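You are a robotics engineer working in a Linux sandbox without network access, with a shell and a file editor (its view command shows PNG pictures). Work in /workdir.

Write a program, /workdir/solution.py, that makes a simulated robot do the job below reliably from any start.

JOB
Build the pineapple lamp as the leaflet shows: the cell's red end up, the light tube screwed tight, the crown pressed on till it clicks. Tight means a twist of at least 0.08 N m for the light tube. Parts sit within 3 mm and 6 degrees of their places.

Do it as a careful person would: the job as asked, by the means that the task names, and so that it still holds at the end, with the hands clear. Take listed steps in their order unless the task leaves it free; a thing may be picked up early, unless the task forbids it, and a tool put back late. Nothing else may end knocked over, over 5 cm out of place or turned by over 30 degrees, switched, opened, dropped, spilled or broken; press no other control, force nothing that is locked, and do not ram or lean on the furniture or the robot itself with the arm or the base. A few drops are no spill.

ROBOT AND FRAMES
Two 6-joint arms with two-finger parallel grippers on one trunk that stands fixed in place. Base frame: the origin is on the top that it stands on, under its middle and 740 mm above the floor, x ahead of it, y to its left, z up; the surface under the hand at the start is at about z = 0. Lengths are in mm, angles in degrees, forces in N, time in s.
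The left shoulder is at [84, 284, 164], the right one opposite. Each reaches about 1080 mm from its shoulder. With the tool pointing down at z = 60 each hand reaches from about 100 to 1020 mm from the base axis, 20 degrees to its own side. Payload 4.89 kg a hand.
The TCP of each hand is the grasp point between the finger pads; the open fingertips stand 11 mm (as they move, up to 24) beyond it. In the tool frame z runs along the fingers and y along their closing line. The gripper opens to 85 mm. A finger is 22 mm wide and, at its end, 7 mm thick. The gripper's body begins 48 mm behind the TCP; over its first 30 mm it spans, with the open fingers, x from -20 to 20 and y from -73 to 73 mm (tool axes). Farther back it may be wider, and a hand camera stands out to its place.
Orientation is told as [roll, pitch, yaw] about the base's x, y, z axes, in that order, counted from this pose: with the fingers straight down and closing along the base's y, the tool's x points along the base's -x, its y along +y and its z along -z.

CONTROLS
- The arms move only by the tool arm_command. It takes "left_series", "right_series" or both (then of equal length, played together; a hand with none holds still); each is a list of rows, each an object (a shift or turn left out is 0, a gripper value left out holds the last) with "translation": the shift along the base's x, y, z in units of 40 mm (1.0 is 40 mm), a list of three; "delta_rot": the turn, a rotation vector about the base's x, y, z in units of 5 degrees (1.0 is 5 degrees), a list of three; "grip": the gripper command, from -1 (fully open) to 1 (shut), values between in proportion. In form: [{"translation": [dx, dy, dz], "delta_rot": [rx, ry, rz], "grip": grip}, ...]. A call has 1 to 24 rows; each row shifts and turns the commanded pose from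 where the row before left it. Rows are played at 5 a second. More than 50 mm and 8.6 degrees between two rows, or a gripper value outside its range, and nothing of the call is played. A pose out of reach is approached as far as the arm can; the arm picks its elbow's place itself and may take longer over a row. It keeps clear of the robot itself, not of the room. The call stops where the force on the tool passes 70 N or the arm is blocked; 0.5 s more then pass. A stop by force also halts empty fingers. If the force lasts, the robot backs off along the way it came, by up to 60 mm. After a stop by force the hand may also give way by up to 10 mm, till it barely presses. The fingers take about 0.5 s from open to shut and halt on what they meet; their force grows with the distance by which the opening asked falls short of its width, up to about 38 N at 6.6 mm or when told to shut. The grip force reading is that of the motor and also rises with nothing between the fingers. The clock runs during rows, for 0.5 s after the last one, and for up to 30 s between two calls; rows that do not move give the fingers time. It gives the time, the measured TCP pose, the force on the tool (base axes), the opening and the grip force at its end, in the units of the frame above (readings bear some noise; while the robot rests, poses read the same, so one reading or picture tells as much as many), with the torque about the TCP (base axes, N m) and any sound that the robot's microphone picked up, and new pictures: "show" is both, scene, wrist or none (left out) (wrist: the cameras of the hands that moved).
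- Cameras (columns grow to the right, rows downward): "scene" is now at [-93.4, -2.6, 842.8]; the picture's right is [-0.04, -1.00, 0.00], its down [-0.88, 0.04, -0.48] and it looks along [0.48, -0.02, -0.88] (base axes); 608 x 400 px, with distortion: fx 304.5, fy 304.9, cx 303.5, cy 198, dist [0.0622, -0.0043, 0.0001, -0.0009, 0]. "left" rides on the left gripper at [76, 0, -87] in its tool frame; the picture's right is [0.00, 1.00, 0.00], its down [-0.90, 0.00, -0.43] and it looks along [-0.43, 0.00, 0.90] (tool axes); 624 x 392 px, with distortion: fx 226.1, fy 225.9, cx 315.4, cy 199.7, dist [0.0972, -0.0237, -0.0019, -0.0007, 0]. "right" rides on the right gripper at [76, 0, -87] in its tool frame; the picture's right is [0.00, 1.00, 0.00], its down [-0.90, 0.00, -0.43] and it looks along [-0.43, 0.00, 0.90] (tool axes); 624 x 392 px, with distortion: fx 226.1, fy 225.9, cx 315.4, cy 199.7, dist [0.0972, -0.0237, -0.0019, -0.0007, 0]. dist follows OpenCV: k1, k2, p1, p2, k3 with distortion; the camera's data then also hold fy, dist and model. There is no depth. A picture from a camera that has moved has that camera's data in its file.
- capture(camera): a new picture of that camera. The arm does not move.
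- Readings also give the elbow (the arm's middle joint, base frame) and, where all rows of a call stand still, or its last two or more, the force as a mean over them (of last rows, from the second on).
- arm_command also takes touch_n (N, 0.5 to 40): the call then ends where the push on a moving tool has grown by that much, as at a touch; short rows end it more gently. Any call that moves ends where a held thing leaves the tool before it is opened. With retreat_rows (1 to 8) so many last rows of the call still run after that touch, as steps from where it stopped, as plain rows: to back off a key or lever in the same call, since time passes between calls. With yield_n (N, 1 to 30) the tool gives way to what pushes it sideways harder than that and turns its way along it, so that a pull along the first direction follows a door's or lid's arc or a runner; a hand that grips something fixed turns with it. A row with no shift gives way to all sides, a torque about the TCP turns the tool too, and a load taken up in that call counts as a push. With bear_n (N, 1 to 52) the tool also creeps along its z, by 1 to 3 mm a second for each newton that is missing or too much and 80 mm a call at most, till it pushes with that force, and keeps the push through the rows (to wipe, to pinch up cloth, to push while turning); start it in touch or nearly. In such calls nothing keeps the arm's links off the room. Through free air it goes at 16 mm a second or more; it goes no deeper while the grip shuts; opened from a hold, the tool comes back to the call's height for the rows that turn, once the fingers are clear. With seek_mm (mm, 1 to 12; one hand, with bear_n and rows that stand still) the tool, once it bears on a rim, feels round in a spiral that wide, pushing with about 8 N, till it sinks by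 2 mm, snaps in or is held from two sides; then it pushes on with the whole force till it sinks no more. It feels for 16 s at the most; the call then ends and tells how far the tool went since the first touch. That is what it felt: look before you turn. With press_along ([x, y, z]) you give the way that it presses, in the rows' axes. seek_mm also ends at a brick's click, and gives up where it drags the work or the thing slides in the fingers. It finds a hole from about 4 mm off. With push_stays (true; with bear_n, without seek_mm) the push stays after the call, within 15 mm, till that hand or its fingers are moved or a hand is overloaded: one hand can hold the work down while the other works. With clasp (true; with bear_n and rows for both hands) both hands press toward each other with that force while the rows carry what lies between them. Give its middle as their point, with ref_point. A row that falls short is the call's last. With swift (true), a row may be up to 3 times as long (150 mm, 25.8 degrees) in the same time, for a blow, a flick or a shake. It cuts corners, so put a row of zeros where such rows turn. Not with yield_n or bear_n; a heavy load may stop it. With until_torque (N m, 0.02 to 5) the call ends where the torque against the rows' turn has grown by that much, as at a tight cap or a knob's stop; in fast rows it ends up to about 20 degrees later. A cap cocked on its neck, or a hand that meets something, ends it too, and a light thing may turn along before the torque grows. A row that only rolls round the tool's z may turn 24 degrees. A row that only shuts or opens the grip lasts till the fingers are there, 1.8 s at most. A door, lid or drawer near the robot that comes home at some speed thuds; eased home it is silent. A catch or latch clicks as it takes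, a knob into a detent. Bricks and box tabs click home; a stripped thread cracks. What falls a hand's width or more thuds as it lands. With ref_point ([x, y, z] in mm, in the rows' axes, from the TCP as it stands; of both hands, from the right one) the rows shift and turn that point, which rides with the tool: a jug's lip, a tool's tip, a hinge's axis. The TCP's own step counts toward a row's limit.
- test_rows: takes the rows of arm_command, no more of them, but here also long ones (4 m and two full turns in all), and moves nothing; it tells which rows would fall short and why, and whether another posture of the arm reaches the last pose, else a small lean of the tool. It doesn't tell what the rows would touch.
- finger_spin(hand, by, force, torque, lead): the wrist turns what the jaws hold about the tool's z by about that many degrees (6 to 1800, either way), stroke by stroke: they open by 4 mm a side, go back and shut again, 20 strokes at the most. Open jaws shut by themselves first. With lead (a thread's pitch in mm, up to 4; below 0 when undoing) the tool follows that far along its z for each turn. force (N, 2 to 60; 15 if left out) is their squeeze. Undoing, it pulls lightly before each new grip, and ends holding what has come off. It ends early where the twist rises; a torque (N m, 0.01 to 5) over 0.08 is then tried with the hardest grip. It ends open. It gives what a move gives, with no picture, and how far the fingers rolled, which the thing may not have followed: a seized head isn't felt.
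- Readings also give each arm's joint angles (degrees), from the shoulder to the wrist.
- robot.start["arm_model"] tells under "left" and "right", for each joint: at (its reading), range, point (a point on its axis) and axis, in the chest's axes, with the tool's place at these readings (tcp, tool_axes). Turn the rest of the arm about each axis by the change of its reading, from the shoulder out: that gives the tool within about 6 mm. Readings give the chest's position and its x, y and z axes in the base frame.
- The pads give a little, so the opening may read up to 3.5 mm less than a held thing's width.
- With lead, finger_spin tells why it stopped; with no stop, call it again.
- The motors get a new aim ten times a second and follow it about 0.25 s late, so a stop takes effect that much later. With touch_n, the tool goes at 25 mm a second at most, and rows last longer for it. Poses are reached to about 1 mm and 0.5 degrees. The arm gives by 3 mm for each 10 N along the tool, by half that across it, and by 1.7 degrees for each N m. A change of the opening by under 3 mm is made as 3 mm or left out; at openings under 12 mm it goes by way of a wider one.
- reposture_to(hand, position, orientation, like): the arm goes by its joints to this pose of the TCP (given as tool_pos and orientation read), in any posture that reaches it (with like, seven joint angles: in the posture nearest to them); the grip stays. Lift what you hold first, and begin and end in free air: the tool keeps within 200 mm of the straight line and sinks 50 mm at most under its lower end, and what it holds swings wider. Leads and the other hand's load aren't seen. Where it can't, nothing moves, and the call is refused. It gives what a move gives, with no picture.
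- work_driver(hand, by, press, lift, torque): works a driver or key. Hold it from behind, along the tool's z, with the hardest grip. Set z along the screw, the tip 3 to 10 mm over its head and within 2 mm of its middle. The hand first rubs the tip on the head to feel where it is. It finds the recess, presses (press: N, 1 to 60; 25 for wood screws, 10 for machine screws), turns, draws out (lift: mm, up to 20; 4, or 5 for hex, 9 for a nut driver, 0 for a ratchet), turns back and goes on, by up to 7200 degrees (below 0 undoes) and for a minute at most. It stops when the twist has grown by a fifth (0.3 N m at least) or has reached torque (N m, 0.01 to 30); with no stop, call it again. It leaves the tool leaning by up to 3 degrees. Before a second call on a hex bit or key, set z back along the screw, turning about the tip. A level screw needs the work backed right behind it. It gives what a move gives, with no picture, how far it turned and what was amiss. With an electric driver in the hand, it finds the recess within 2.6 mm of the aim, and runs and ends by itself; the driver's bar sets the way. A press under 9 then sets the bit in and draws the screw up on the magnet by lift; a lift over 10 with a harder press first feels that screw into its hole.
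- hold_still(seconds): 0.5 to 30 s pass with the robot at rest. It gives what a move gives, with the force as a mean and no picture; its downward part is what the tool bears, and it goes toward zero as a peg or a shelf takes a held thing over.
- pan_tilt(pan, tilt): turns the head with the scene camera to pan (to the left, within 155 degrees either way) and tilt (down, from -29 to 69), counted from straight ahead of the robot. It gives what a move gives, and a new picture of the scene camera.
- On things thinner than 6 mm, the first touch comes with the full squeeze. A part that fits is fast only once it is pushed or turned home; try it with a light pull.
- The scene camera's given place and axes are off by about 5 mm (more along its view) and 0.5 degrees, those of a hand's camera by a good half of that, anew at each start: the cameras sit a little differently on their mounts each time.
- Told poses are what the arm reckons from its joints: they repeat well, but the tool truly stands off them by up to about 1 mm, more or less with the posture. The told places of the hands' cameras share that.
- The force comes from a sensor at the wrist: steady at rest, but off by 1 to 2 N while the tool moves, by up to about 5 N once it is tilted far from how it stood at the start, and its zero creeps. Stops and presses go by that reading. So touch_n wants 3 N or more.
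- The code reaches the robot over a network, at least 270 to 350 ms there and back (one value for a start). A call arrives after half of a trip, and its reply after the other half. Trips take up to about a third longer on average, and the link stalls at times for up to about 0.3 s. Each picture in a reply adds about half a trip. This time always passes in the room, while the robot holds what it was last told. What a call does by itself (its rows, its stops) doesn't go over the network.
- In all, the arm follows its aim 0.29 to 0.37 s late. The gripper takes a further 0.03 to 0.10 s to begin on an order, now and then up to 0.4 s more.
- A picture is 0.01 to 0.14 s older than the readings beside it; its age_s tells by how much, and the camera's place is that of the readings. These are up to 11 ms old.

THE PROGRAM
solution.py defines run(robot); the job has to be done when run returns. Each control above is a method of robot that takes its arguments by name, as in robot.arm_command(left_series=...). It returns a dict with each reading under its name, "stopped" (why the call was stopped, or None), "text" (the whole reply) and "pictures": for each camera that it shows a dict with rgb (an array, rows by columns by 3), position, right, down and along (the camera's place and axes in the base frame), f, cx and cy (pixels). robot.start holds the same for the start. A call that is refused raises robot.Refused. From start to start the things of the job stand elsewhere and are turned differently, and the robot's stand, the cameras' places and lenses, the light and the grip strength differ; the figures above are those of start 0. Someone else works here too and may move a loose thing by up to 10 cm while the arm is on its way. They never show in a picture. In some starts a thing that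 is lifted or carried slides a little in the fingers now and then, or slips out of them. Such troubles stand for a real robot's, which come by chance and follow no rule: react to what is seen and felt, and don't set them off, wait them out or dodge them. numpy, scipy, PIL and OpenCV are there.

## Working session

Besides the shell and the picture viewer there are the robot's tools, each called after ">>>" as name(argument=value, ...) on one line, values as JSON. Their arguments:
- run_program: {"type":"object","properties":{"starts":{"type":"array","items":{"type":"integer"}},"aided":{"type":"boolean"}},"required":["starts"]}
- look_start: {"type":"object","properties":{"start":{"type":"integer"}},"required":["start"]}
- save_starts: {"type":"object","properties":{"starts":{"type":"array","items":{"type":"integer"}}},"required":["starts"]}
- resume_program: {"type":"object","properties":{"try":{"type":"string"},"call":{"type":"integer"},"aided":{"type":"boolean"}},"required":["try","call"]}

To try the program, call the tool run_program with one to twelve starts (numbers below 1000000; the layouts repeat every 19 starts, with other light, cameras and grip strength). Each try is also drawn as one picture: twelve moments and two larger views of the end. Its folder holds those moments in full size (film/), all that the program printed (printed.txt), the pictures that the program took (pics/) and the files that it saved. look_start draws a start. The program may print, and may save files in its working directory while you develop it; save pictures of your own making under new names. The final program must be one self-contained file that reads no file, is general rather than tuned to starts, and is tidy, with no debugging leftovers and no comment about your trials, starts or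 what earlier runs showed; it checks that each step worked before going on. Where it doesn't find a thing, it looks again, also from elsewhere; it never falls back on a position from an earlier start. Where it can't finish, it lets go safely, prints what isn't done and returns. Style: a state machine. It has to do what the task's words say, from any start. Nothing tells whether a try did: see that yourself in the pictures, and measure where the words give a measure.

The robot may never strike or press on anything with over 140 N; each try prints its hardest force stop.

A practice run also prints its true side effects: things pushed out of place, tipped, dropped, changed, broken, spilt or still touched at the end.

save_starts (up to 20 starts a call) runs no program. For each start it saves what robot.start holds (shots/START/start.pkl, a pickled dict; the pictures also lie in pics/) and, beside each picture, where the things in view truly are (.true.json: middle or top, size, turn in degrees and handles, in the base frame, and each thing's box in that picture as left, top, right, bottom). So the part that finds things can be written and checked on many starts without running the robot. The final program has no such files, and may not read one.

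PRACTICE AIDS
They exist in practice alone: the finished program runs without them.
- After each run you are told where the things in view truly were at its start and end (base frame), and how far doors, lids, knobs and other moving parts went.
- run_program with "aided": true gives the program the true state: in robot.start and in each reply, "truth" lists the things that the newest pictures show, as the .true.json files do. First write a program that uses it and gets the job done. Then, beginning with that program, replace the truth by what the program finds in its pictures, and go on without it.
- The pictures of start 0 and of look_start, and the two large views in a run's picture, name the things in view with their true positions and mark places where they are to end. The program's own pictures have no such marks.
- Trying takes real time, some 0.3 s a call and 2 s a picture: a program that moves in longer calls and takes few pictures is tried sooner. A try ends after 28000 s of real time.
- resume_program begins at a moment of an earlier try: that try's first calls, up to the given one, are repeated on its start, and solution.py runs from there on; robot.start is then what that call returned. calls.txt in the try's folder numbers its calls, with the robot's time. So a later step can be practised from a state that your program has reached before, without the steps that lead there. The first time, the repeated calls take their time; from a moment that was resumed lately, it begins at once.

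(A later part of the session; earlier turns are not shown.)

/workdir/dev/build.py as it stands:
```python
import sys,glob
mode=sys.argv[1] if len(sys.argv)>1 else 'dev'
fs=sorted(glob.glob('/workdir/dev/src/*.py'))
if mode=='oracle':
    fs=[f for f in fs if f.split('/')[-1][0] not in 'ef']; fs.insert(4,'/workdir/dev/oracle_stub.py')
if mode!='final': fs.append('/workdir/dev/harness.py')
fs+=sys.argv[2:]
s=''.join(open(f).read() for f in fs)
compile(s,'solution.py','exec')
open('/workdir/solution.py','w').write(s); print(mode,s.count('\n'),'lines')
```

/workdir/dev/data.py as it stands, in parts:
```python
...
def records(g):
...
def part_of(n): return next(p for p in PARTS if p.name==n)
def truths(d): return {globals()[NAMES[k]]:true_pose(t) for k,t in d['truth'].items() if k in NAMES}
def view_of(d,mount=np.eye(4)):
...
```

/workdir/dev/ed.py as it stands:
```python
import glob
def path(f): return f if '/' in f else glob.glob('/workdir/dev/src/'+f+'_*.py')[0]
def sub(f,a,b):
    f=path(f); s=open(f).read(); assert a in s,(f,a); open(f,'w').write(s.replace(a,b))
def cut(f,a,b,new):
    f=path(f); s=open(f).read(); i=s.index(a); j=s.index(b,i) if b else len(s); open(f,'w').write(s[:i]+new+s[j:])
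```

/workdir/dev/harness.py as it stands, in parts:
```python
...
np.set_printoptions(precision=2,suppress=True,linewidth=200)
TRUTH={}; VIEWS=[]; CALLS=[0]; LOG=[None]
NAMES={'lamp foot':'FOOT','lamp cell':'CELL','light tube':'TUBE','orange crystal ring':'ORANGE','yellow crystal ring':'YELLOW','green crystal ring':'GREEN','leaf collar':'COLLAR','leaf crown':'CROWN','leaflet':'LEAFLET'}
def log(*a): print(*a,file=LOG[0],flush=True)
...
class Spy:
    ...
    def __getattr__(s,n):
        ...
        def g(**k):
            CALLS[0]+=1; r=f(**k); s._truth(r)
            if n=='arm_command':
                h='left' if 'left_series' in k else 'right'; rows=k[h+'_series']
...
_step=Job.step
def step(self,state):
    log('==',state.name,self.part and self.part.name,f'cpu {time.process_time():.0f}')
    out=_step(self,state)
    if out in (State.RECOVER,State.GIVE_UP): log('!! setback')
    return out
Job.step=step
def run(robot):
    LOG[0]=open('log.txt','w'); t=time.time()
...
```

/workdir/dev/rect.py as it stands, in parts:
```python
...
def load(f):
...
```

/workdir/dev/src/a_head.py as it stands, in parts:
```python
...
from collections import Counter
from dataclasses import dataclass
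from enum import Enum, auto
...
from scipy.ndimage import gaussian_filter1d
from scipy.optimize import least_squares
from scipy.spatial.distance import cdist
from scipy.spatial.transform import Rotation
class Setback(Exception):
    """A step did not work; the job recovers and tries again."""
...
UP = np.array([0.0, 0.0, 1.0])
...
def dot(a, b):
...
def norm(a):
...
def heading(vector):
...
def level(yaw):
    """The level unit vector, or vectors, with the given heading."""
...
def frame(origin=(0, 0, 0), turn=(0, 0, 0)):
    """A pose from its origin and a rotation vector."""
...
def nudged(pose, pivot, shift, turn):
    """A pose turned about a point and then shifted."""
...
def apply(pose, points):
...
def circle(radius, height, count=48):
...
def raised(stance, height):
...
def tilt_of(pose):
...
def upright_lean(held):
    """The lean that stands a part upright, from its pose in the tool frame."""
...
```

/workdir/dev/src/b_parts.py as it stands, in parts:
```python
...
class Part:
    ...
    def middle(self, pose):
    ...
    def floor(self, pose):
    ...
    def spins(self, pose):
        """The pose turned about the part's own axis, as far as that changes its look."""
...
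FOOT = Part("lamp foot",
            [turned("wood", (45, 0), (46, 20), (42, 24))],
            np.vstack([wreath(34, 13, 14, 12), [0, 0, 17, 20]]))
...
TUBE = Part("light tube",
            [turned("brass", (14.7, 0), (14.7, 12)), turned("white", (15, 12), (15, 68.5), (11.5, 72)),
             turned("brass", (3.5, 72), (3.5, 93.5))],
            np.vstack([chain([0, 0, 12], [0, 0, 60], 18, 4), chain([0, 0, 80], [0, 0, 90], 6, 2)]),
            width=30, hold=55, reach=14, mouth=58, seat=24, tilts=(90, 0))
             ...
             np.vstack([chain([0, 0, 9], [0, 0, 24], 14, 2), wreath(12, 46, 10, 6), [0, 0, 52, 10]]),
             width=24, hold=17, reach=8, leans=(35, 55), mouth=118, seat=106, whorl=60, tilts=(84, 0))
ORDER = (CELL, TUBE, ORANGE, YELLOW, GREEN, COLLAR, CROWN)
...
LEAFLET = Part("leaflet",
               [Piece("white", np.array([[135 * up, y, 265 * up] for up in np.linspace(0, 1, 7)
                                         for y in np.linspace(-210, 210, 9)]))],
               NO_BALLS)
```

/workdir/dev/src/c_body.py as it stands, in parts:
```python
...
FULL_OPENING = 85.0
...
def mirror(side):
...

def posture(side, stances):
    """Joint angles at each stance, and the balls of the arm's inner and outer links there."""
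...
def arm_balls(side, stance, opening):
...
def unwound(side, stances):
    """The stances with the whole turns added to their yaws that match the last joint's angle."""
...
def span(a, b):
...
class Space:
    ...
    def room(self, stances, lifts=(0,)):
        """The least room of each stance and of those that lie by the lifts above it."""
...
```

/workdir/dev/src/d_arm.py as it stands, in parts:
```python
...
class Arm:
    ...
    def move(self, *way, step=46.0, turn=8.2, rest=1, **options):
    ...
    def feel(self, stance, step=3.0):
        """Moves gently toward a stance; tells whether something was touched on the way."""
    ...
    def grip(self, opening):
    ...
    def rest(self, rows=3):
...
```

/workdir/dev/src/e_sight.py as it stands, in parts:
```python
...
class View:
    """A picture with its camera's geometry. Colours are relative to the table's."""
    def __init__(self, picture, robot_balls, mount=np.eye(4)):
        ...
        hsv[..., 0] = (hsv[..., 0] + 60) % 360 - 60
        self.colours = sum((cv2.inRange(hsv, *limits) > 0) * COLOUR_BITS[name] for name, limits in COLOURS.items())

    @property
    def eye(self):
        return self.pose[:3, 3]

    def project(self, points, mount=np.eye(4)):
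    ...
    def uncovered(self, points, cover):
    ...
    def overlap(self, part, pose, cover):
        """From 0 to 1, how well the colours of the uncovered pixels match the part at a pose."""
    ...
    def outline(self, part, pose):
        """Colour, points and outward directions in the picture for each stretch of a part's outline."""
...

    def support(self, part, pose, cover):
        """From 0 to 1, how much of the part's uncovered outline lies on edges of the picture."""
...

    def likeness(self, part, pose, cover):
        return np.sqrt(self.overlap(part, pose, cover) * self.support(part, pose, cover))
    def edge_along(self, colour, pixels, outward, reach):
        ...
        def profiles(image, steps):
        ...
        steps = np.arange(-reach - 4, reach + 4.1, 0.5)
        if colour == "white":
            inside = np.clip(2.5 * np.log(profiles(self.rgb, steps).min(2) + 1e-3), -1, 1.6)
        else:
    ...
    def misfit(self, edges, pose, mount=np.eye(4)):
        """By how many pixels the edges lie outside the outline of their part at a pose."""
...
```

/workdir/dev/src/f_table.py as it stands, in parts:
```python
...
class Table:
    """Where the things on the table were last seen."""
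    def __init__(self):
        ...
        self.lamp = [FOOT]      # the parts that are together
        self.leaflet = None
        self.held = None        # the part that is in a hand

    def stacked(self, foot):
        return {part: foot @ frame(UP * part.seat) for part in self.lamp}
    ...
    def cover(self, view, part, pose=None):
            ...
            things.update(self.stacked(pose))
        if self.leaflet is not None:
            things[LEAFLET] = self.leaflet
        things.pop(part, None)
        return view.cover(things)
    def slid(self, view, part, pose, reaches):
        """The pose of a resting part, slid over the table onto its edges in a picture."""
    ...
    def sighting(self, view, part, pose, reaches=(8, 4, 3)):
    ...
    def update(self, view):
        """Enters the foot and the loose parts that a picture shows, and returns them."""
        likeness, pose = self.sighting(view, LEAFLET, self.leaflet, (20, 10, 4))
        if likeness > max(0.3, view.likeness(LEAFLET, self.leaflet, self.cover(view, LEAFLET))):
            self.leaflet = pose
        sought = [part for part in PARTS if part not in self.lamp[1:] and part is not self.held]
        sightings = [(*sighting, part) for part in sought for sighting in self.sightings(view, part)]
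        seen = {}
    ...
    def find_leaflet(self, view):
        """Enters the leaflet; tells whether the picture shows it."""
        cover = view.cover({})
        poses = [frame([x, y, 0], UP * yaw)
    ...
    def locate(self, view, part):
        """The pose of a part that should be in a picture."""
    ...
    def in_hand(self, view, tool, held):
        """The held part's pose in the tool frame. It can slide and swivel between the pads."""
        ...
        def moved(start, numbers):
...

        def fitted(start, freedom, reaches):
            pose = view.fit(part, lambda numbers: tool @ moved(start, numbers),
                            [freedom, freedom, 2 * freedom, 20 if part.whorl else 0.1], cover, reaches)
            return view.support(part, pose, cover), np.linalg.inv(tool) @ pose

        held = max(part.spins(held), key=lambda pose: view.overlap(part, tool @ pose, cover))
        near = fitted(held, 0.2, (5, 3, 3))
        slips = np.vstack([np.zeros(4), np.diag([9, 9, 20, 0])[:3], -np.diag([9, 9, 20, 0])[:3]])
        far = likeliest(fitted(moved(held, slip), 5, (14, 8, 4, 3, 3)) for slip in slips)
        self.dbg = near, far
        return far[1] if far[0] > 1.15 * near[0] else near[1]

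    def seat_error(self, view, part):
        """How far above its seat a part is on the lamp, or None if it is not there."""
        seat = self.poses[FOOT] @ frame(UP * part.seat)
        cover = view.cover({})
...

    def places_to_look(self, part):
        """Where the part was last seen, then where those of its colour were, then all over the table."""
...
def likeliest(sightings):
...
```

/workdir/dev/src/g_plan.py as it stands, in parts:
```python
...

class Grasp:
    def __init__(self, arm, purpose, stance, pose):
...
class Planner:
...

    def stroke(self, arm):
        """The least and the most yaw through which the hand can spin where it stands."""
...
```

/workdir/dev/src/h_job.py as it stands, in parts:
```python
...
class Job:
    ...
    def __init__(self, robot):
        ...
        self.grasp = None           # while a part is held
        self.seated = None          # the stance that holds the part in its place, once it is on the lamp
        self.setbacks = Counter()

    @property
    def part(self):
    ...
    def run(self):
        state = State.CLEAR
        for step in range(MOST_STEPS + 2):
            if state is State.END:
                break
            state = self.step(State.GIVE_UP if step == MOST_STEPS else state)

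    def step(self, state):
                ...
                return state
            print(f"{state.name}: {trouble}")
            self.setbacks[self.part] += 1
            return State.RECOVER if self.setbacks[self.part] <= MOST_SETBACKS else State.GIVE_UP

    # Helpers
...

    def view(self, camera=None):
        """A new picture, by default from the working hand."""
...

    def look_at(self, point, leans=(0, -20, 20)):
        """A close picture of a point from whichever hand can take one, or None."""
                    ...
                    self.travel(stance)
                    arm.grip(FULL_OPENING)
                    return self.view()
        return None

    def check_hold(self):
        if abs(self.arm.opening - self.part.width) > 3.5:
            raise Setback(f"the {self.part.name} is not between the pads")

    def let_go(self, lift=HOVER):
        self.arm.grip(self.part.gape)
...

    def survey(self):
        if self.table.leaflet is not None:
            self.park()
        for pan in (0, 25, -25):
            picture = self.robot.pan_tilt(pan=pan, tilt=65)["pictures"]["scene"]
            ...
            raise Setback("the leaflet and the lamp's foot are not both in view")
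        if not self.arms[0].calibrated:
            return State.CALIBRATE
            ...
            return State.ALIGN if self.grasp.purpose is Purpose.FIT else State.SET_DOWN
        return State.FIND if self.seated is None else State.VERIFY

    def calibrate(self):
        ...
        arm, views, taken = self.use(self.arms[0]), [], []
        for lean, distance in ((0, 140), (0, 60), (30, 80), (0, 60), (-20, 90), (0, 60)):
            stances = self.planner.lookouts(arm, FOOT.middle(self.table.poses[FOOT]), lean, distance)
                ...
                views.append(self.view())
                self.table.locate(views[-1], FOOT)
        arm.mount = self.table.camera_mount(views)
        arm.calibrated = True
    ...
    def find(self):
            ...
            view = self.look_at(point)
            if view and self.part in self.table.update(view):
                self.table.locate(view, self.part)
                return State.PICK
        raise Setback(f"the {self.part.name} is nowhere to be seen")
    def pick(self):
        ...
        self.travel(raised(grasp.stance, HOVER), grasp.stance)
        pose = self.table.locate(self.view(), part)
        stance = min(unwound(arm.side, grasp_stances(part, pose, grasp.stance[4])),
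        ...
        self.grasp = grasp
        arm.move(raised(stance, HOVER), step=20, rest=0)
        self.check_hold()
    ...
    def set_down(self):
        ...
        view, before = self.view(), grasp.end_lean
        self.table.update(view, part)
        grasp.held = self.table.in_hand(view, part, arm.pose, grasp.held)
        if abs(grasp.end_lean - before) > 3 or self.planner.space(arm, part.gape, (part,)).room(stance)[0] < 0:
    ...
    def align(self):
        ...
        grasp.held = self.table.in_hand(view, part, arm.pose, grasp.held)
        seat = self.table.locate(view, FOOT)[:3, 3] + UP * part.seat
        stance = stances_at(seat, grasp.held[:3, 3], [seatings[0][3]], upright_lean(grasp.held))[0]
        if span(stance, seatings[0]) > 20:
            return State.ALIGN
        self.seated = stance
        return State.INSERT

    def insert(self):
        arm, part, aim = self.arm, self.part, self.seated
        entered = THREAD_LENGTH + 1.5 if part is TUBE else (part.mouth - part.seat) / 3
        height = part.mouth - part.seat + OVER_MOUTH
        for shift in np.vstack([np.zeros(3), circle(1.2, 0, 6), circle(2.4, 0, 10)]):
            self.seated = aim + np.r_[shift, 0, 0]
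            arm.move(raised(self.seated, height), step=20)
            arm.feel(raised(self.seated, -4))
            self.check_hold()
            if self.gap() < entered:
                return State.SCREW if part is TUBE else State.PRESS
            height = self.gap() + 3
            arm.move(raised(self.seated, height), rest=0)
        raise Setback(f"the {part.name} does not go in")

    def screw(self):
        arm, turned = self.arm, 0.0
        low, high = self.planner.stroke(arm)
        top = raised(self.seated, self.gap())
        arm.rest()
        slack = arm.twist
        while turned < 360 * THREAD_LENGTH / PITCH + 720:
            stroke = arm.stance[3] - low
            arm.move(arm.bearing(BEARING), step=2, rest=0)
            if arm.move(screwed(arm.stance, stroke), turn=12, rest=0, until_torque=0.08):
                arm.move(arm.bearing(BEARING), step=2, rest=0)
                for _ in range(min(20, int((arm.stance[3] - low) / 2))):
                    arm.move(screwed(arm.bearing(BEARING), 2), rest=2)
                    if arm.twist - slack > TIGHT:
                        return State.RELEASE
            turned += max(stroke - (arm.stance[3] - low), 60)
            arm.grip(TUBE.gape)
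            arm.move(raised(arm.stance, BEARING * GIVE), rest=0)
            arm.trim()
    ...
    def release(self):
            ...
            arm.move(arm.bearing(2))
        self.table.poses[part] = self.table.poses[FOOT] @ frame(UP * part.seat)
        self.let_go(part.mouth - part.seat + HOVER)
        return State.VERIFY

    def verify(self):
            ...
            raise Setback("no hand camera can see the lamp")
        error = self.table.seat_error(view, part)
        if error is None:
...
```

```bash
cd /workdir/dev && export OMP_NUM_THREADS=1 && python - <<'E'
from ed import *
cut('e','    def support(','    def likeness','''    def support(self, part, pose, cover, weights=(1, 1)):
        """From 0 to 1, how much of the part's uncovered outline lies on edges of the picture.
        The weights are for edges that face sideways and for those that face up or down."""
        stretches = [np.c_[points, outward ** 2 @ weights] for _, points, outward in self.outline(part, pose)]
        points, worth = np.hsplit(np.vstack([np.zeros((0, 4)), *stretches]), [3])
        edges = self.edges(part, pose, cover, 3)
        hits = np.exp(-0.4 * self.misfit(edges, pose) ** 2) @ edges[:, 5:] ** 2 @ weights
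        return hits / max(worth[self.uncovered(apply(pose, points), cover)].sum(), 0.6 * worth.sum(), 8)

''')
sub('e','''        self.colours = sum((cv2.inRange(hsv, *limits) > 0) * COLOUR_BITS[name] for name, limits in COLOURS.items())
''','''        self.colours = sum((cv2.inRange(hsv, *limits) > 0) * COLOUR_BITS[name] for name, limits in COLOURS.items())
        self.strengths = {name: (self.colours & bit > 0).astype(np.float32) for name, bit in COLOUR_BITS.items()}
        # Between the fingers white turns dark and blue turns pale, so their edges go by contrast.
        self.strengths["white"] = np.clip(2.5 * np.log(self.rgb.min(2)), -3, 1.6)
        self.strengths["blue"] = np.clip(4 * np.log(self.rgb[..., 2] / self.rgb[..., 0]), -0.6, 1.2)
''')
cut('e','''        if colour == "white":
            inside''','''        best = ''','''        drop = -7.5 * gaussian_filter1d(profiles(self.strengths[colour], steps), 3, order=1, mode="nearest")
''')
cut('f','        def fitted(start','    def seat_error','''        def fitted(start, freedom, reaches):
            pose = view.fit(part, lambda numbers: tool @ moved(start, numbers),
                            [freedom, freedom, 2 * freedom, 20 if part.whorl else 0.1], cover, reaches)
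            support, pose = view.support(part, pose, cover, (0, 1)), np.linalg.inv(tool) @ pose
            slip = norm(apply(pose @ np.linalg.inv(held), pads) - pads) + 50 * norm(pose[:3, 2] - held[:3, 2])
            return support / (1 + slip / 25), pose

        held = max(part.spins(held), key=lambda pose: view.overlap(part, tool @ pose, cover))
        near = fitted(held, 0.2, (5, 3, 3))
        slips = np.vstack([np.zeros(4), np.diag([9, 9, 20, 0])[:3], -np.diag([9, 9, 20, 0])[:3]])
        far = likeliest(fitted(moved(held, slip), 3, (14, 8, 4, 3, 3)) for slip in slips)
        self.dbg = near, far
        return far[1] if far[0] > near[0] + 0.08 else near[1]

''')
sub('b','seat=106','seat=107')
E
cat > t_slip.py <<'E'
exec(open('/workdir/dev/data.py').read())
from multiprocessing import Pool
cv2.setNumThreads(1)
M=pickle.load(open('/tmp/mounts.pkl','rb'))
def one(run):
    t=Table(); O=[]; rng=np.random.default_rng(1); ds=list(records(run))
    for i,d in enumerate(ds):
        if d['tag']!='in_hand': continue
        m=M[run][1] if d['hand']==M[run][0] else np.eye(4); part=part_of(d['part']); t.held=None; T=truths(ds[i-2])
        P=t.slid(view_of(ds[i-2],m),part,frame(-UP*part.floor(T[part]))@T[part],(8,4,3)); H=np.linalg.inv(ds[i-1]['arms'][d['hand']][1])@P
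        H=nudged(H,H[:3,3],[0,-H[1,3],0],np.degrees(np.cross(H[:3,2],H[:3,2]*[1,0,1]))); t.held=part; v=view_of(d,m); tool=d['arms'][d['hand']][1]
        f=lambda N:np.array([*((tool@N)[:3,3]-(tool@H)[:3,3])@np.c_[level(heading(tool[:3,1])-90),UP],upright_lean(N)-upright_lean(H)]).round(1)
        o=f'{part.name[:9]} {round(upright_lean(H))} {run[9:]}/{d["id"]}{d["hand"][0]}'
        for sh,r in (([0,0,0],0),([0,0,-4],0),([5,0,0],0),([-3,0,-8],8)):
            N=t.in_hand(v,tool,nudged(H,UP*10,sh,[0,r,0])); o+=' | %.2f %.2f %s'%(t.dbg[0][0],t.dbg[1][0],','.join(map(str,f(N))))
        O.append(o)
    return O
print('\n'.join(sorted(sum(Pool(2).map(one,list(M)),[]))))
E
time python t_slip.py
```

```text
cell 0 0/10l | 0.67 0.66 0.2,0.0,0.2 | 0.22 0.60 0.2,0.5,0.5 | 0.01 0.55 0.4,1.0,1.4 | 0.21 0.40 -0.3,1.6,0.7
cell 0 10/14l | 0.82 0.83 0.3,0.1,0.2 | 0.29 0.75 0.3,0.9,0.7 | 0.01 0.71 0.3,0.7,0.7 | 0.26 0.52 -0.2,1.7,0.7
cell 0 22/14l | 0.79 0.83 0.3,0.1,0.2 | 0.27 0.73 0.4,0.6,0.5 | 0.03 0.70 0.4,0.6,0.6 | 0.29 0.51 1.5,-1.3,-0.1
cell 0 24/14l | 0.78 0.75 0.1,0.0,0.1 | 0.16 0.72 -0.7,1.6,0.5 | 0.02 0.69 -0.7,1.5,0.5 | 0.17 0.48 0.2,-0.1,-0.1
cell 0 26/10l | 0.72 0.73 0.2,0.1,0.2 | 0.21 0.67 -0.3,1.4,0.7 | 0.01 0.62 -0.4,2.1,1.5 | 0.25 0.46 0.6,-0.1,0.2
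cell 0 30/10l | 0.70 0.82 0.5,1.1,0.5 | 0.39 0.77 -0.0,1.8,0.3 | 0.02 0.71 -0.0,1.7,0.3 | 0.30 0.53 -0.5,2.6,0.4
cell 0 37/10l | 0.84 0.86 0.2,0.1,0.1 | 0.24 0.78 -0.3,1.2,0.2 | 0.02 0.73 -0.3,1.1,0.3 | 0.24 0.53 0.8,-0.7,-0.3
cell 20 24/10l | 0.85 0.84 0.1,0.0,-0.0 | 0.31 0.77 -0.3,2.3,0.4 | 0.03 0.72 -0.4,2.4,0.5 | 0.23 0.54 0.1,-1.0,-0.7
cell 35 10/10l | 0.44 0.45 -0.0,-0.0,0.0 | 0.08 0.39 0.5,1.3,0.8 | 0.02 0.37 -1.1,1.3,-1.1 | 0.02 0.41 -5.6,-2.9,-7.3
cell 35 22/10l | 0.41 0.47 -0.0,-0.0,0.0 | 0.05 0.36 -1.9,-2.7,-2.3 | 0.01 0.37 -1.0,1.8,-0.8 | 0.02 0.41 -6.4,-2.3,-8.4
green rin 0 0/34l | 0.72 0.71 0.0,0.0,-0.2 | 0.46 0.63 -0.4,0.5,-0.8 | 0.07 0.61 -0.4,0.5,-0.8 | 0.00 0.47 -0.5,0.6,-0.9
green rin 0 10/38l | 0.78 0.78 -0.1,-0.1,0.1 | 0.45 0.70 -0.7,0.7,0.0 | 0.30 0.68 -0.6,0.4,-0.0 | 0.02 0.50 -0.8,0.7,-0.1
green rin 0 22/38l | 0.72 0.73 -0.2,-0.2,-0.0 | 0.42 0.64 -0.4,-0.1,-0.3 | 0.35 0.63 -0.4,-0.1,-0.3 | 0.02 0.47 -0.4,-0.2,-0.5
green rin 0 24/42l | 0.71 0.70 0.0,0.1,-0.2 | 0.47 0.64 -0.8,1.1,-0.7 | 0.12 0.61 -0.9,1.2,-0.8 | 0.02 0.47 -1.0,1.2,-0.9
green rin 0 26/34l | 0.77 0.75 0.1,-0.0,-0.2 | 0.40 0.66 0.2,-0.2,-0.3 | 0.23 0.64 0.2,-0.2,-0.4 | 0.04 0.49 0.1,-0.2,-0.4
green rin 0 37/34l | 0.77 0.77 -0.1,-0.1,0.1 | 0.41 0.68 -0.6,0.4,0.0 | 0.28 0.66 -0.5,0.3,-0.0 | 0.01 0.49 -0.8,0.8,-0.2
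leaf coll 0 0/39l | 0.81 0.80 0.2,0.1,0.0 | 0.55 0.71 0.1,0.3,0.1 | 0.08 0.67 -0.1,0.5,-0.4 | 0.19 0.52 -0.8,1.3,-2.1
leaf coll 0 10/43l | 0.73 0.75 0.4,0.2,0.3 | 0.56 0.71 0.1,1.3,0.4 | 0.05 0.65 -0.2,1.7,-0.0 | 0.18 0.50 -0.3,1.7,-1.3
leaf coll 0 22/43l | 0.78 0.77 0.0,0.0,0.1 | 0.49 0.70 -0.3,0.5,-0.0 | 0.19 0.67 -0.1,0.3,0.1 | 0.16 0.51 -1.7,2.0,-2.1
leaf coll 0 24/47l | 0.76 0.80 -0.4,-0.2,-0.2 | 0.44 0.73 -1.6,1.1,-0.2 | 0.30 0.72 -1.5,1.0,-0.1 | 0.14 0.54 -2.3,1.9,-1.7
leaf coll 0 26/39l | 0.82 0.82 0.1,0.1,0.1 | 0.44 0.73 -0.6,1.1,0.1 | 0.28 0.69 -0.7,1.3,0.0 | 0.16 0.52 -0.8,1.3,-0.2
leaf coll 0 37/43l | 0.89 0.88 0.2,0.1,0.1 | 0.56 0.79 -0.4,1.1,-0.5 | 0.15 0.74 -0.4,1.1,-0.4 | 0.22 0.58 -1.4,2.3,-2.1
leaf coll 35 37/39l | 0.78 0.78 -0.2,-0.0,-0.1 | 0.38 0.68 -0.4,1.2,0.2 | 0.25 0.67 -0.5,1.4,-0.3 | 0.15 0.50 -0.7,1.5,-1.3
leaf crow -29 10/48l | 0.52 0.57 0.1,0.3,0.0 | 0.36 0.59 -1.0,1.4,-2.0 | 0.07 0.46 -1.8,1.7,-1.0 | 0.06 0.48 -1.9,1.3,-4.9
leaf crow -39 26/44r | 0.48 0.44 0.0,0.0,0.0 | 0.17 0.38 1.7,0.1,4.4 | 0.07 0.39 2.7,-0.7,3.1 | 0.04 0.29 0.9,-0.3,0.1
leaf crow -39 37/48l | 0.51 0.48 -0.0,-0.1,0.0 | 0.15 0.48 -0.7,-0.3,-2.1 | 0.07 0.42 1.0,0.0,4.3 | 0.06 0.44 -2.9,-0.0,-5.7
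leaf crow 35 10/52l | 0.26 0.55 -0.0,-0.9,4.7 | 0.26 0.28 2.6,3.3,-1.0 | 0.52 0.52 -3.9,2.9,-0.2 | 0.10 0.38 -0.7,4.2,3.8
leaf crow 35 26/48l | 0.34 0.59 -1.0,0.2,3.6 | 0.27 0.53 -0.7,0.9,3.9 | 0.53 0.56 -3.8,2.8,-0.1 | 0.08 0.40 -0.8,1.5,3.7
leaf crow 35 37/52l | 0.50 0.60 0.6,0.1,3.4 | 0.25 0.52 -0.7,0.8,1.7 | 0.43 0.55 -1.8,0.9,0.3 | 0.11 0.38 -0.5,3.3,2.0
leaf crow 49 0/44l | 0.56 0.56 0.1,-0.0,-0.2 | 0.35 0.52 1.3,1.7,0.9 | 0.08 0.47 1.0,0.8,0.7 | 0.17 0.29 4.7,2.2,5.3
leaf crow 49 22/48l | 0.62 0.62 -0.0,0.1,0.3 | 0.31 0.56 0.5,2.2,0.6 | 0.26 0.53 0.2,2.3,0.1 | 0.12 0.29 3.1,4.5,3.7
leaf crow 49 24/52l | 0.55 0.58 0.2,-0.0,-0.1 | 0.42 0.56 1.3,1.8,0.6 | 0.05 0.49 1.1,2.2,0.3 | 0.13 0.39 1.4,2.0,0.6
light tub -35 26/15l | 0.76 0.78 0.2,0.3,0.2 | 0.54 0.71 -0.4,0.7,-0.2 | 0.00 0.66 -0.4,0.6,-0.9 | 0.35 0.54 -0.8,0.6,-1.9
light tub -45 0/15l | 0.77 0.84 0.4,0.6,0.4 | 0.53 0.77 0.1,1.0,0.6 | 0.00 0.71 0.4,0.9,0.8 | 0.29 0.55 0.2,0.9,0.3
light tub 0 0/19l | 0.46 0.36 -0.2,-0.1,-0.0 | 0.18 0.40 -1.1,3.3,2.4 | 0.03 0.37 -1.1,3.8,2.7 | 0.25 0.32 -5.2,8.1,-8.4
light tub 0 10/23l | 0.58 0.55 0.2,0.1,0.1 | 0.29 0.52 -0.2,2.0,1.4 | 0.06 0.49 0.5,-0.1,0.1 | 0.20 0.38 -0.0,2.1,1.6
light tub 0 22/23l | 0.44 0.43 0.1,0.1,0.0 | 0.25 0.43 -0.7,4.5,3.1 | 0.05 0.43 -0.4,3.0,2.1 | 0.18 0.33 -0.7,4.8,3.4
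light tub 0 24/23l | 0.40 0.44 0.1,0.1,0.1 | 0.24 0.44 -0.8,4.0,2.3 | 0.05 0.41 -0.9,4.7,2.9 | 0.17 0.33 -0.8,4.1,2.4
light tub 0 26/19l | 0.46 0.41 -0.0,-0.0,0.0 | 0.20 0.42 -0.5,2.6,2.0 | 0.05 0.41 -0.7,3.4,2.6 | 0.16 0.30 -0.6,2.8,2.2
light tub 0 37/19l | 0.47 0.46 -0.0,-0.0,0.0 | 0.18 0.41 -0.1,0.5,0.6 | 0.05 0.41 -0.5,2.2,1.4 | 0.20 0.30 -1.4,5.9,3.5
light tub 55 10/19l | 0.60 0.63 0.2,-0.1,0.0 | 0.31 0.57 0.7,1.9,-0.5 | 0.03 0.53 0.5,0.4,-0.1 | 0.19 0.42 0.6,1.6,-0.5
light tub 55 22/19l | 0.52 0.53 -0.1,-0.0,-0.1 | 0.20 0.46 -0.1,1.5,-0.7 | 0.05 0.45 -0.3,-0.8,-0.0 | 0.07 0.33 -0.1,1.9,-0.8
light tub 55 24/19l | 0.52 0.54 0.4,-0.1,0.2 | 0.25 0.53 0.9,2.4,-0.2 | 0.03 0.48 1.0,2.9,-0.5 | 0.11 0.39 -13.9,-0.4,-11.5
light tub 55 37/15l | 0.60 0.61 0.0,-0.0,-0.0 | 0.21 0.53 -0.0,1.1,-0.7 | 0.05 0.50 0.0,0.5,-0.3 | 0.17 0.39 0.1,1.6,-0.8
orange ri 35 0/24l | 0.54 0.58 -0.5,0.0,-0.4 | 0.32 0.51 -1.0,0.9,-0.8 | 0.28 0.51 -1.0,1.1,-1.0 | 0.02 0.38 -1.0,1.2,-1.4
orange ri 35 10/28l | 0.58 0.61 -0.6,0.0,-0.5 | 0.33 0.54 -1.1,1.2,-2.3 | 0.30 0.53 -1.0,0.3,-0.4 | 0.01 0.46 -1.4,1.7,-5.2
orange ri 35 22/28l | 0.71 0.70 -0.0,0.0,-0.0 | 0.47 0.65 -0.1,1.1,0.0 | 0.22 0.62 -0.1,1.1,0.2 | 0.01 0.48 -0.7,2.3,-3.8
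orange ri 35 24/28r | 0.24 0.21 0.2,0.0,-0.0 | 0.21 0.21 0.9,2.9,-1.0 | 0.06 0.19 0.1,0.0,-3.3 | 0.03 0.18 -0.3,1.2,-5.2
orange ri 35 24/32l | 0.69 0.70 0.1,0.1,0.1 | 0.45 0.62 -0.0,1.1,-0.1 | 0.14 0.59 0.0,0.9,-0.0 | 0.01 0.45 -0.1,1.3,-0.8
orange ri 35 26/24l | 0.66 0.67 -0.3,-0.0,-0.2 | 0.43 0.58 -0.5,0.6,-0.4 | 0.21 0.57 -0.4,-0.1,0.2 | 0.01 0.42 -0.4,0.0,-0.8
orange ri 35 37/24l | 0.75 0.78 -0.4,0.0,-0.2 | 0.40 0.70 -0.6,1.3,0.0 | 0.32 0.70 -0.6,1.2,0.1 | 0.01 0.50 -0.7,1.4,-0.5
yellow ri 0 0/29l | 0.76 0.73 0.1,-0.0,-0.0 | 0.40 0.64 0.7,-0.8,0.1 | 0.14 0.62 0.7,-0.7,0.1 | 0.04 0.48 0.3,-0.3,-0.1
yellow ri 0 10/33l | 0.68 0.66 0.0,-0.1,-0.0 | 0.32 0.58 0.7,-0.7,0.3 | 0.12 0.56 0.7,-0.7,0.3 | 0.04 0.42 0.6,-0.7,-0.1
yellow ri 0 22/33l | 0.78 0.78 -0.1,-0.2,-0.1 | 0.39 0.68 -0.3,-0.2,-0.3 | 0.33 0.66 -0.3,-0.2,-0.3 | 0.04 0.49 -0.3,-0.1,-0.3
yellow ri 0 24/37l | 0.65 0.67 0.4,0.2,-0.2 | 0.38 0.60 1.3,-0.4,-0.0 | 0.07 0.56 1.2,-0.4,-0.1 | 0.03 0.44 1.2,-0.4,-0.2
yellow ri 0 26/29l | 0.70 0.70 0.2,-0.0,-0.1 | 0.35 0.61 0.8,-0.5,0.1 | 0.11 0.59 0.8,-0.6,0.0 | 0.04 0.45 0.8,-0.6,-0.2
yellow ri 20 37/29l | 0.67 0.66 0.2,0.0,-0.2 | 0.40 0.58 0.1,0.0,-1.0 | 0.13 0.55 0.1,0.1,-1.0 | 0.02 0.44 -0.1,0.2,-1.5
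real	0m51.922s
user	1m28.507s
sys	0m0.585s
```

```bash
cd /workdir/dev && export OMP_NUM_THREADS=1 && python - <<'E'
from ed import *
sub('b','leans=(35, 55)','leans=(45, 55)')
sub('f','''        self.leaflet = None
''','''        self.leaflet = frame([300, 0, 0])   # taken to be close by until it is found
        self.leaflet_found = False
''')
sub('f','''        if self.leaflet is not None:
            things[LEAFLET] = self.leaflet
''','''        things[LEAFLET] = self.leaflet
''')
sub('f','''        """Enters the leaflet; tells whether the picture shows it."""
''','')
sub('f','''            self.leaflet = pose
        return likeness > FAIR
''','''            self.leaflet, self.leaflet_found = pose, True
''')
sub('f','''        likeness, pose = self.sighting(view, LEAFLET, self.leaflet, (20''','''        if not self.leaflet_found:
            self.find_leaflet(view)
        if not self.leaflet_found:
            return []
        likeness, pose = self.sighting(view, LEAFLET, self.leaflet, (20''')
cut('f','    def seat_error','    def places_to_look','''    def on_lamp(self, view, part):
        """The pose of a part on the lamp's axis, or None if it is not there."""
        seat, cover = self.poses[FOOT] @ frame(UP * part.seat), view.cover({})

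        def fitted(rise):
            start = max(part.spins(frame(UP * rise) @ seat), key=lambda pose: view.overlap(part, pose, cover))
            pose = view.fit(part, lambda numbers: start @ frame(numbers[:3], UP * numbers[3]),
                            [0.2, 0.2, 20, 20 if part.whorl else 0.1], cover, (5, 3, 3))
            return view.likeness(part, pose, cover), pose

        likeness, pose = likeliest(map(fitted, np.arange(0, part.mouth - part.seat, 5)))
        self.dbg = likeness, pose
        return pose if likeness > 0.2 else None

''')
sub('g','''class Grasp:''','''def pinched(held):
    """A part's pose in the tool frame once the closing pads have centred and squared it."""
    on_pads = held[:3, 3] - held[:3, 2] * dot(held[:3, 3], held[:3, 2])
    axis = held[:3, 2] * [1, 0, 1]
    turn = Rotation.align_vectors([axis / norm(axis)], [held[:3, 2]])[0].as_rotvec(degrees=True)
    return nudged(held, on_pads, on_pads * [0, -1, 0], turn)


class Grasp:''')
sub('c','''def posture(''','''def overlook(side, lean):
    """A stance high over the table, from which the hand camera can stand in for the head's."""
    sign = mirror(side)[1]
    return np.array([230, -150 * sign, 400, 15 * sign, lean])


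def posture(''')
cut('h','        self.seated = None          # the stance','        self.setbacks','''        self.seated = None          # the stance that holds the part in its place
        self.entered = False        # whether the part is on the lamp
        self.secured = False        # whether it was screwed tight or pressed home there
''')
sub('h','''        for step in range(MOST_STEPS + 2):
            if state is State.END:
                break
            state = self.step(State.GIVE_UP if step == MOST_STEPS else state)
''','''        for _ in range(MOST_STEPS):
            state = self.step(state)
            if state is State.END:
                return
        self.give_up()
''')
cut('h','    def view(self','    def look_at','''    def view(self, pan=None):
        """A new picture from the working hand or, with a pan, from the head."""
        arm, table = self.arm, self.table
        table.held = self.part if self.grasp else None
        if self.grasp:
            table.poses[self.part] = arm.pose @ self.grasp.held
        balls = np.vstack([arm_balls(each.side, each.stance, each.opening) for each in self.arms])
        if pan is None:
            return View(self.robot.capture(camera=arm.side)["pictures"][arm.side], balls, arm.mount)
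        return View(self.robot.pan_tilt(pan=pan, tilt=65)["pictures"]["scene"], balls)

    def overviews(self):
        """Pictures of the whole table: from the head and, if those do not serve, from the hands."""
        self.park()
        for pan in (0, 25, -25):
            yield self.view(pan)
        for arm, lean in product([self.arm] if self.grasp else self.arms, (-25, 15)):
            self.use(arm)
            self.travel(overlook(arm.side, lean))
            yield self.view()

''')
sub('h','''    def let_go(self''','''    def take(self, grasp):
        """Lowers the open hand round the part and shuts it."""
        if self.arm.feel(grasp.stance, step=5):
            raise Setback(f"the fingers met something on the way to the {self.part.name}")
        self.arm.grip(0)
        self.check_hold()
        grasp.held = pinched(np.linalg.inv(self.arm.pose) @ self.table.poses[self.part])
        self.grasp = grasp

    def let_go(self''')
cut('h','    def survey(self','        if not self.arms[0].calibrated','''    def survey(self):
        if not any(FOOT in self.table.update(view) for view in self.overviews()):
            raise Setback("the leaflet and the lamp's foot are not both in view")
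''')
sub('h','return State.FIND if self.seated is None else State.VERIFY','return State.VERIFY if self.entered else State.FIND')
sub('h','''(30, 80), (0, 60), (-20, 90), (0, 60)):''','''(20, 70), (0, 60), (45, 130), (0, 60)):''')
sub('h','''        for lean, distance in ((0, 140)''','''        arm.grip(FULL_OPENING)
        for lean, distance in ((0, 140)''')
sub('h','''                self.table.locate(views[-1], FOOT)
''','''                self.table.update(views[-1])
''')
sub('h','''                self.table.locate(view, self.part)
''','')
cut('h','        pose = self.table.locate(self.view(), part)','        arm.move(raised(stance, HOVER), step=20','''        if part not in self.table.update(self.view()):
            raise Setback(f"the {part.name} is not where it was")
        pose = self.table.poses[part]
        stance = min(unwound(arm.side, grasp_stances(part, pose, grasp.stance[4])),
                     key=lambda new: span(new, grasp.stance))
        moved, grasp = span(stance, grasp.stance) > 12, Grasp(arm, grasp.purpose, stance, pose)
        if moved or not grasp.suits(part) or self.planner.space(arm, part.gape, (part,)).room(stance)[0] < 0:
            return State.PICK
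        arm.move(raised(stance, HOVER - 20), rest=0)
        self.take(grasp)
''')
sub('h','''        self.table.update(view, part)
        grasp.held = self.table.in_hand(view, part, arm.pose, grasp.held)''','''        self.table.update(view)
        grasp.held = self.table.in_hand(view, arm.pose, grasp.held)''')
sub('h','self.table.in_hand(view, part, arm.pose, grasp.held)','self.table.in_hand(view, arm.pose, grasp.held)')
cut('h','    def insert(self','    def screw(self','''    def insert(self):
        arm, part, aim = self.arm, self.part, self.seated
        height = part.mouth - part.seat + OVER_MOUTH
        for shift in np.vstack([np.zeros(3), circle(1.2, 0, 6), circle(2.4, 0, 10)]):
            self.seated = aim + np.r_[shift, 0, 0]
            arm.move(raised(self.seated, height), step=20)
            if not arm.feel(raised(self.seated, -8)):
                raise Setback(f"the {part.name} did not meet the lamp")
            self.check_hold()
            if self.gap() < max(6.5, 0.4 * (part.mouth - part.seat)):
                self.entered = True
                return State.SCREW if part is TUBE else State.PRESS
            height = self.gap() + 3
            arm.move(raised(self.seated, height), rest=0)
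        self.grasp.purpose = Purpose.TURN   # stand it on the table for a new grasp
        raise Setback(f"the {part.name} does not go in")

''')
sub('h','''        self.table.poses[part] = self.table.poses[FOOT] @ frame(UP * part.seat)
''','''        self.table.poses[part] = self.table.poses[FOOT] @ frame(UP * part.seat)
        self.secured = True
''')
cut('h','        error = self.table.seat_error','def run(robot)','''        self.table.locate(view, FOOT)
        pose = self.table.on_lamp(view, part)
        if pose is None:
            self.entered = self.secured = False
            raise Setback(f"the {part.name} is not on the lamp")
        self.table.poses[part] = pose
        if not self.secured or pose[2, 3] > part.seat + SEAT_TOLERANCE:
            return self.set_back(f"the {part.name} is not home", State.REGRIP)
        print(f"The {part.name} is fitted.")
        self.table.join(part)
        self.entered = self.secured = False
        self.planner.refused.clear()
        return State.FIND if self.part else State.FINISH

    def regrip(self):
        arm, part = self.use(self.arms[0]), self.part
        grasp = self.planner.grasp_on_lamp(part)
        self.seated = raised(grasp.stance, part.seat - self.table.poses[part][2, 3])
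        arm.grip(part.gape)
        self.travel(raised(self.seated, part.mouth - part.seat + HOVER), grasp.stance)
        self.take(grasp)
        return State.SCREW if part is TUBE else State.PRESS

    def recover(self):
        arm, part = self.arm, self.part
        arm.rest()
        if self.grasp:
            self.table.poses[part] = arm.pose @ self.grasp.held
            if self.entered or not self.holding():
                self.grasp = None
        if part and not self.grasp:
            arm.grip(part.gape)
        arm.move(raised(arm.stance, np.clip(220 - arm.stance[2], 0, 150)), step=15)
        return State.SURVEY if part else State.FINISH

    def finish(self):
        self.park()
        print("The lamp is built.")
        return State.END

    def give_up(self):
        missing = [part.name for part in ORDER if part not in self.table.lamp]
        print("Not done: " + ("fitting the " + ", ".join(missing) if missing else "parking the arm"))
        with suppress(Setback, self.robot.Refused):
            if self.grasp and not self.entered:
                self.grasp.purpose = Purpose.SHIFT
                self.set_down()
        with suppress(Setback, self.robot.Refused):
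            if self.grasp and not self.entered:
                self.arm.feel(raised(self.arm.stance, -self.arm.stance[2]))
        with suppress(Setback, self.robot.Refused):
            if self.part:
                self.let_go(2 * HOVER)
            self.park()
        return State.END


''')
sub('h','''            print(f"{state.name}: {trouble}")
            self.setbacks[self.part] += 1
            return State.RECOVER if self.setbacks[self.part] <= MOST_SETBACKS else State.GIVE_UP
''','''            return self.set_back(trouble, State.RECOVER)

    def set_back(self, trouble, remedy):
        print(f"Setback: {trouble}")
        self.setbacks[self.part] += 1
        return remedy if self.setbacks[self.part] <= MOST_SETBACKS else State.GIVE_UP
''')
sub('h','''    def check_hold(self):
        if abs(self.arm.opening - self.part.width) > 3.5:''','''    def holding(self):
        return abs(self.arm.opening - self.part.width) < 3.5

    def check_hold(self):
        if not self.holding():''')
sub('a','from dataclasses','from contextlib import suppress\nfrom dataclasses')
sub('a','from scipy.optimize import least_squares\n','')
sub('f','''    def stacked(''','''    def join(self, part):
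        self.lamp.append(part)
        del self.poses[part]

    def stacked(''')
sub('g','''    def stroke(''','''    def grasp_on_lamp(self, part):
        arm, pose = self.arms[0], self.table.poses[part]
        space = self.space(arm, part.gape, (part, *self.table.lamp))
        for _, stance in self.ranked(space, grasp_stances(part, pose, part.leans[0]), (0, HOVER, 2 * HOVER)):
            return Grasp(arm, Purpose.FIT, stance, pose)
        raise Setback(f"there is no room to take hold of the {part.name} again")

    def stroke(''')
cut('./harness.py','def run(robot)',None,'''_view=Job.view
def view(self,pan=None):
    v=_view(self,pan); n=len(VIEWS); VIEWS.append(0); hand=self.arm.side if pan is None else None
    pickle.dump(dict(picture=LAST[0],hand=hand,arms={a.side:(a.stance,a.pose,a.opening) for a in self.arms},truth=dict(TRUTH),id=n,call=CALLS[0],tag=STATE[0],part=self.part and self.part.name,lamp=[p.name for p in self.table.lamp],held=self.grasp and self.grasp.held,mount=self.arm.mount if hand else np.eye(4),poses={p.name:T for p,T in self.table.poses.items()},leaflet=self.table.leaflet),open(f'v{n:03d}.pkl','wb'))
    log('   view',n,hand); return v
Job.view=view
def show(p,T): return f'{p.name} {p.middle(T).round(1)} t{tilt_of(T):.0f} h{heading(T[:3,2]):.0f}'
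def wrapm(cls,name,after):
    f=getattr(cls,name)
    def g(self,*a):
        before=dict(getattr(self,'poses',{})); r=f(self,*a); after(self,r,before,*a); return r
    setattr(cls,name,g)
wrapm(Table,'update',lambda s,r,b,v:log('   update',len(r),'leaflet',s.leaflet[:2,3].round(),[show(p,s.poses[p]) for p in r if p not in b or norm(p.middle(b[p])-p.middle(s.poses[p]))>6 or norm(b[p][:3,2]-s.poses[p][:3,2])>.2]))
wrapm(Table,'locate',lambda s,r,b,v,p:log('   locate',show(p,r)))
wrapm(Table,'camera_mount',lambda s,r,b,v:log('   mount',len(v),r[:3,3],Rotation.from_matrix(r[:3,:3]).as_rotvec(degrees=True),s.poses[FOOT][:2,3]))
wrapm(Table,'in_hand',lambda s,r,b,v,t,h:log('   in_hand',s.held.name,r[:3,3],'slip',r[:3,3]-h[:3,3],round(upright_lean(r)-upright_lean(h),1),'%.2f'%v.support(s.held,t@r,v.cover({}),(0,1))))
wrapm(Table,'on_lamp',lambda s,r,b,v,p:log('   on_lamp',p.name,r is not None and '%.1f %.2f'%(r[2,3]-p.seat,v.likeness(p,r,v.cover({})))))
wrapm(Planner,'choose_grasp',lambda s,r,b,p:log('   grasp',r.arm.side,r.purpose.name,r.stance.round(),round(r.end_lean)))
wrapm(Job,'set_back',lambda s,r,b,t,m:log('!!',t))
wrapm(Job,'gap',lambda s,r,b:log('   gap %.1f'%r))
def run(robot):
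    LOG[0]=open('log.txt','w'); t=time.time()
    try: Job(Spy(robot)).run()
    except Exception: print(traceback.format_exc()[-1200:])
    print(f'calls {CALLS[0]} real {time.time()-t:.0f} cpu {time.process_time():.0f}')
''')
sub('./harness.py',"""    out=_step(self,state)
    if out in (State.RECOVER,State.GIVE_UP): log('!! setback')
    return out""","""    STATE[0]=state.name; return _step(self,state)""")
sub('./harness.py',"LOG=[None]","LOG=[None]; LAST=[None]; STATE=['']")
sub('./harness.py',"            if n=='arm_command':","            for p in (r.get('pictures') or {}).values(): LAST[0]=p\n            if n=='arm_command':")
sub('f','        self.dbg = near, far\n','')
sub('f','        self.dbg = likeness, pose\n','')
E
cat t_plan.py; python build.py dev; cat > /tmp/q.py <<'E'
exec(open('/workdir/dev/data.py').read())
H=frame([3,2,40],[170,20,0]); print(pinched(H)); print(pinched(frame([0,1,40],[180,0,0])))
for d in records('01[34]*'):
    if d['id']==0:
        t=Table(); v=view_of(d); s=t.update(v); T=truths(d); print(d['run'],len(s),t.leaflet[:2,3]-T[LEAFLET][:2,3],v.likeness(LEAFLET,t.leaflet,v.cover({})),[round(v.likeness(p,t.poses[p],t.cover(v,p)),2).item() for p in s])
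E
python /tmp/q.py
```

```text
import sys,time,pickle; sys.path.insert(0,'dev')
exec(open('solution.py').read())
import layouts
class R: pass
for s in range(19):
    t0=time.time()
    r=R(); r.start=pickle.load(open(f'shots/{s}/start.pkl','rb'))
    job=Job(r); L=layouts.layout(globals(),s); job.table.leaflet=L.pop(LEAFLET); job.table.poses=L
    job.planner.choose_builder(); line=f'{s:2d} {job.arms[0].side[0]} '
    for p in ORDER:
        if p not in L: line+='|   ?       '; continue
        try:
            g=job.planner.choose_grasp(p); line+=f'|{g.purpose.name[0]}{g.arm.side[0]}{g.stance[4]:4.0f} r{job.planner.space(g.arm,p.gape,(p,)).room(g.stance,(0,33,66))[0]:3.0f}'
            sp=job.planner.space(g.arm,p.gape); w=sp.route(parked(g.arm.side),raised(g.stance,HOVER)); line+=str(len(w)) if w else 'X'
        except Setback: line+='|  NONE     '
        L[p]=L[FOOT]@frame(UP*p.seat); job.table.lamp.append(p)
    print(line,f'{time.time()-t0:.1f}')
dev 1651 lines
[[ 0.97  0.23  0.02  2.99]
 [ 0.23 -0.97  0.   -0.  ]
 [ 0.02  0.   -1.   40.46]
 [ 0.    0.    0.    1.  ]]
[[ 1.  0.  0.  0.]
 [ 0. -1.  0.  0.]
 [ 0.  0. -1. 40.]
 [ 0.  0.  0.  1.]]
   update 8 leaflet [522. 150.] ['green ring [202.2  38.9  12. ] t0 h0', 'orange ring [ 412.2 -188.7   12. ] t0 h0', 'yellow ring [ 211.7 -205.8   12. ] t0 h0', 'light tube [260.1 189.1  15. ] t90 h61', 'lamp foot [392.3 130.5  12. ] t0 h0', 'leaf crown [350.2 -43.5  14.8] t84 h-158', 'leaf collar [406.3 270.    9.1] t0 h0', 'cell [ 394.6 -116.7   24. ] t0 h0']
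013_start0 8 [15.25 -4.01] 0.6521529719639061 [0.88, 0.88, 0.86, 0.81, 0.75, 0.73, 0.72, 0.71]
   update 8 leaflet [350. -45.] ['lamp foot [  1.2 125.7  12. ] t0 h0', 'green ring [155.3  57.7  12. ] t0 h0', 'yellow ring [ 234.9 -151.6   12. ] t0 h0', 'orange ring [260.4 131.2  12. ] t0 h0', 'leaf collar [265.9  -7.3   9.1] t0 h0', 'light tube [353.8 257.1  15. ] t90 h46', 'leaf crown [104.7 -35.4  14.8] t84 h60', 'cell [143.7 296.   24. ] t0 h0']
013_start10 8 [ 3.15 -9.09] 0.6415706973686582 [0.89, 0.89, 0.86, 0.84, 0.8, 0.79, 0.76, 0.7]
   update 8 leaflet [349. -46.] ['green ring [155.3  58.2  12. ] t0 h0', 'lamp foot [  1.1 125.6  12. ] t0 h0', 'yellow ring [ 234.9 -151.5   12. ] t0 h0', 'orange ring [260.6 131.3  12. ] t0 h0', 'leaf collar [265.9  -7.9   9.1] t0 h0', 'light tube [353.9 256.9  15. ] t90 h46', 'leaf crown [105.1 -35.4  14.8] t84 h60', 'cell [143.8 295.7  24. ] t0 h0']
014_start10 8 [ 2.64 -9.74] 0.6358472493776315 [0.9, 0.89, 0.86, 0.86, 0.79, 0.78, 0.76, 0.72]
   update 8 leaflet [446.  95.] ['green ring [174.6 -42.8  12. ] t0 h0', 'yellow ring [381.1  39.7  12. ] t0 h0', 'orange ring [ 248.7 -204.5   12. ] t0 h0', 'light tube [154.4 129.2  15. ] t90 h178', 'lamp foot [280.5  76.   12. ] t0 h0', 'leaf collar [296.  220.2   9.1] t0 h0', 'leaf crown [263.9 -56.6  14.8] t84 h-106', 'cell [ 63.6 283.9  24. ] t0 h0']
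014_start22 8 [10.76  6.86] 0.6307214532938087 [0.91, 0.9, 0.81, 0.81, 0.79, 0.77, 0.65, 0.6]
   update 8 leaflet [476.  -4.] ['yellow ring [312.4  56.6  12. ] t0 h0', 'green ring [ 244.6 -172.1   12. ] t0 h0', 'lamp foot [182.7  78.9  12. ] t0 h0', 'orange ring [ 172.1 -335.    12. ] t0 h0', 'light tube [333.6 -26.4  15. ] t90 h-167', 'leaf crown [ 390.6 -204.9   14.8] t84 h109', 'leaf collar [361.2 196.2   9.1] t0 h0', 'cell [116.5 216.2  24. ] t0 h0']
014_start24 8 [14.35 -6.32] 0.6757029981853394 [0.87, 0.86, 0.84, 0.81, 0.78, 0.75, 0.73, 0.58]
   update 8 leaflet [479. 224.] ['orange ring [ 264.9 -159.7   12. ] t0 h0', 'green ring [366.2 253.7  12. ] t0 h0', 'yellow ring [369.4  -2.4  12. ] t0 h0', 'lamp foot [309.7 123.9  12. ] t0 h0', 'leaf collar [176.2 107.2   9.1] t0 h0', 'light tube [197.9 302.6  15. ] t90 h-132', 'cell [347. 335.  24.] t0 h0', 'leaf crown [98.1 46.  14.8] t84 h85']
014_start26 8 [21.46 -3.84] 0.6281561640485567 [0.86, 0.84, 0.83, 0.79, 0.79, 0.79, 0.71, 0.64]
   update 0 leaflet [300.   0.] []
014_start30 0 [ -59.63 -160.05] 0.0 []
   update 8 leaflet [343.  27.] ['green ring [126.6  -3.9  12. ] t0 h0', 'yellow ring [ 34.5 218.3  12. ] t0 h0', 'orange ring [ 214.2 -219.4   12. ] t0 h0', 'lamp foot [227.4 126.5  12. ] t0 h0', 'light tube [103.9 140.8  15. ] t90 h-173', 'leaf collar [164.6 325.1   9.1] t0 h0', 'leaf crown [ 213.6 -127.6   14.8] t84 h-65', 'cell [-2.4 86.9 24. ] t0 h0']
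014_start37 8 [12.97  9.04] 0.7088910346165772 [0.89, 0.86, 0.84, 0.81, 0.8, 0.76, 0.73, 0.52]
```

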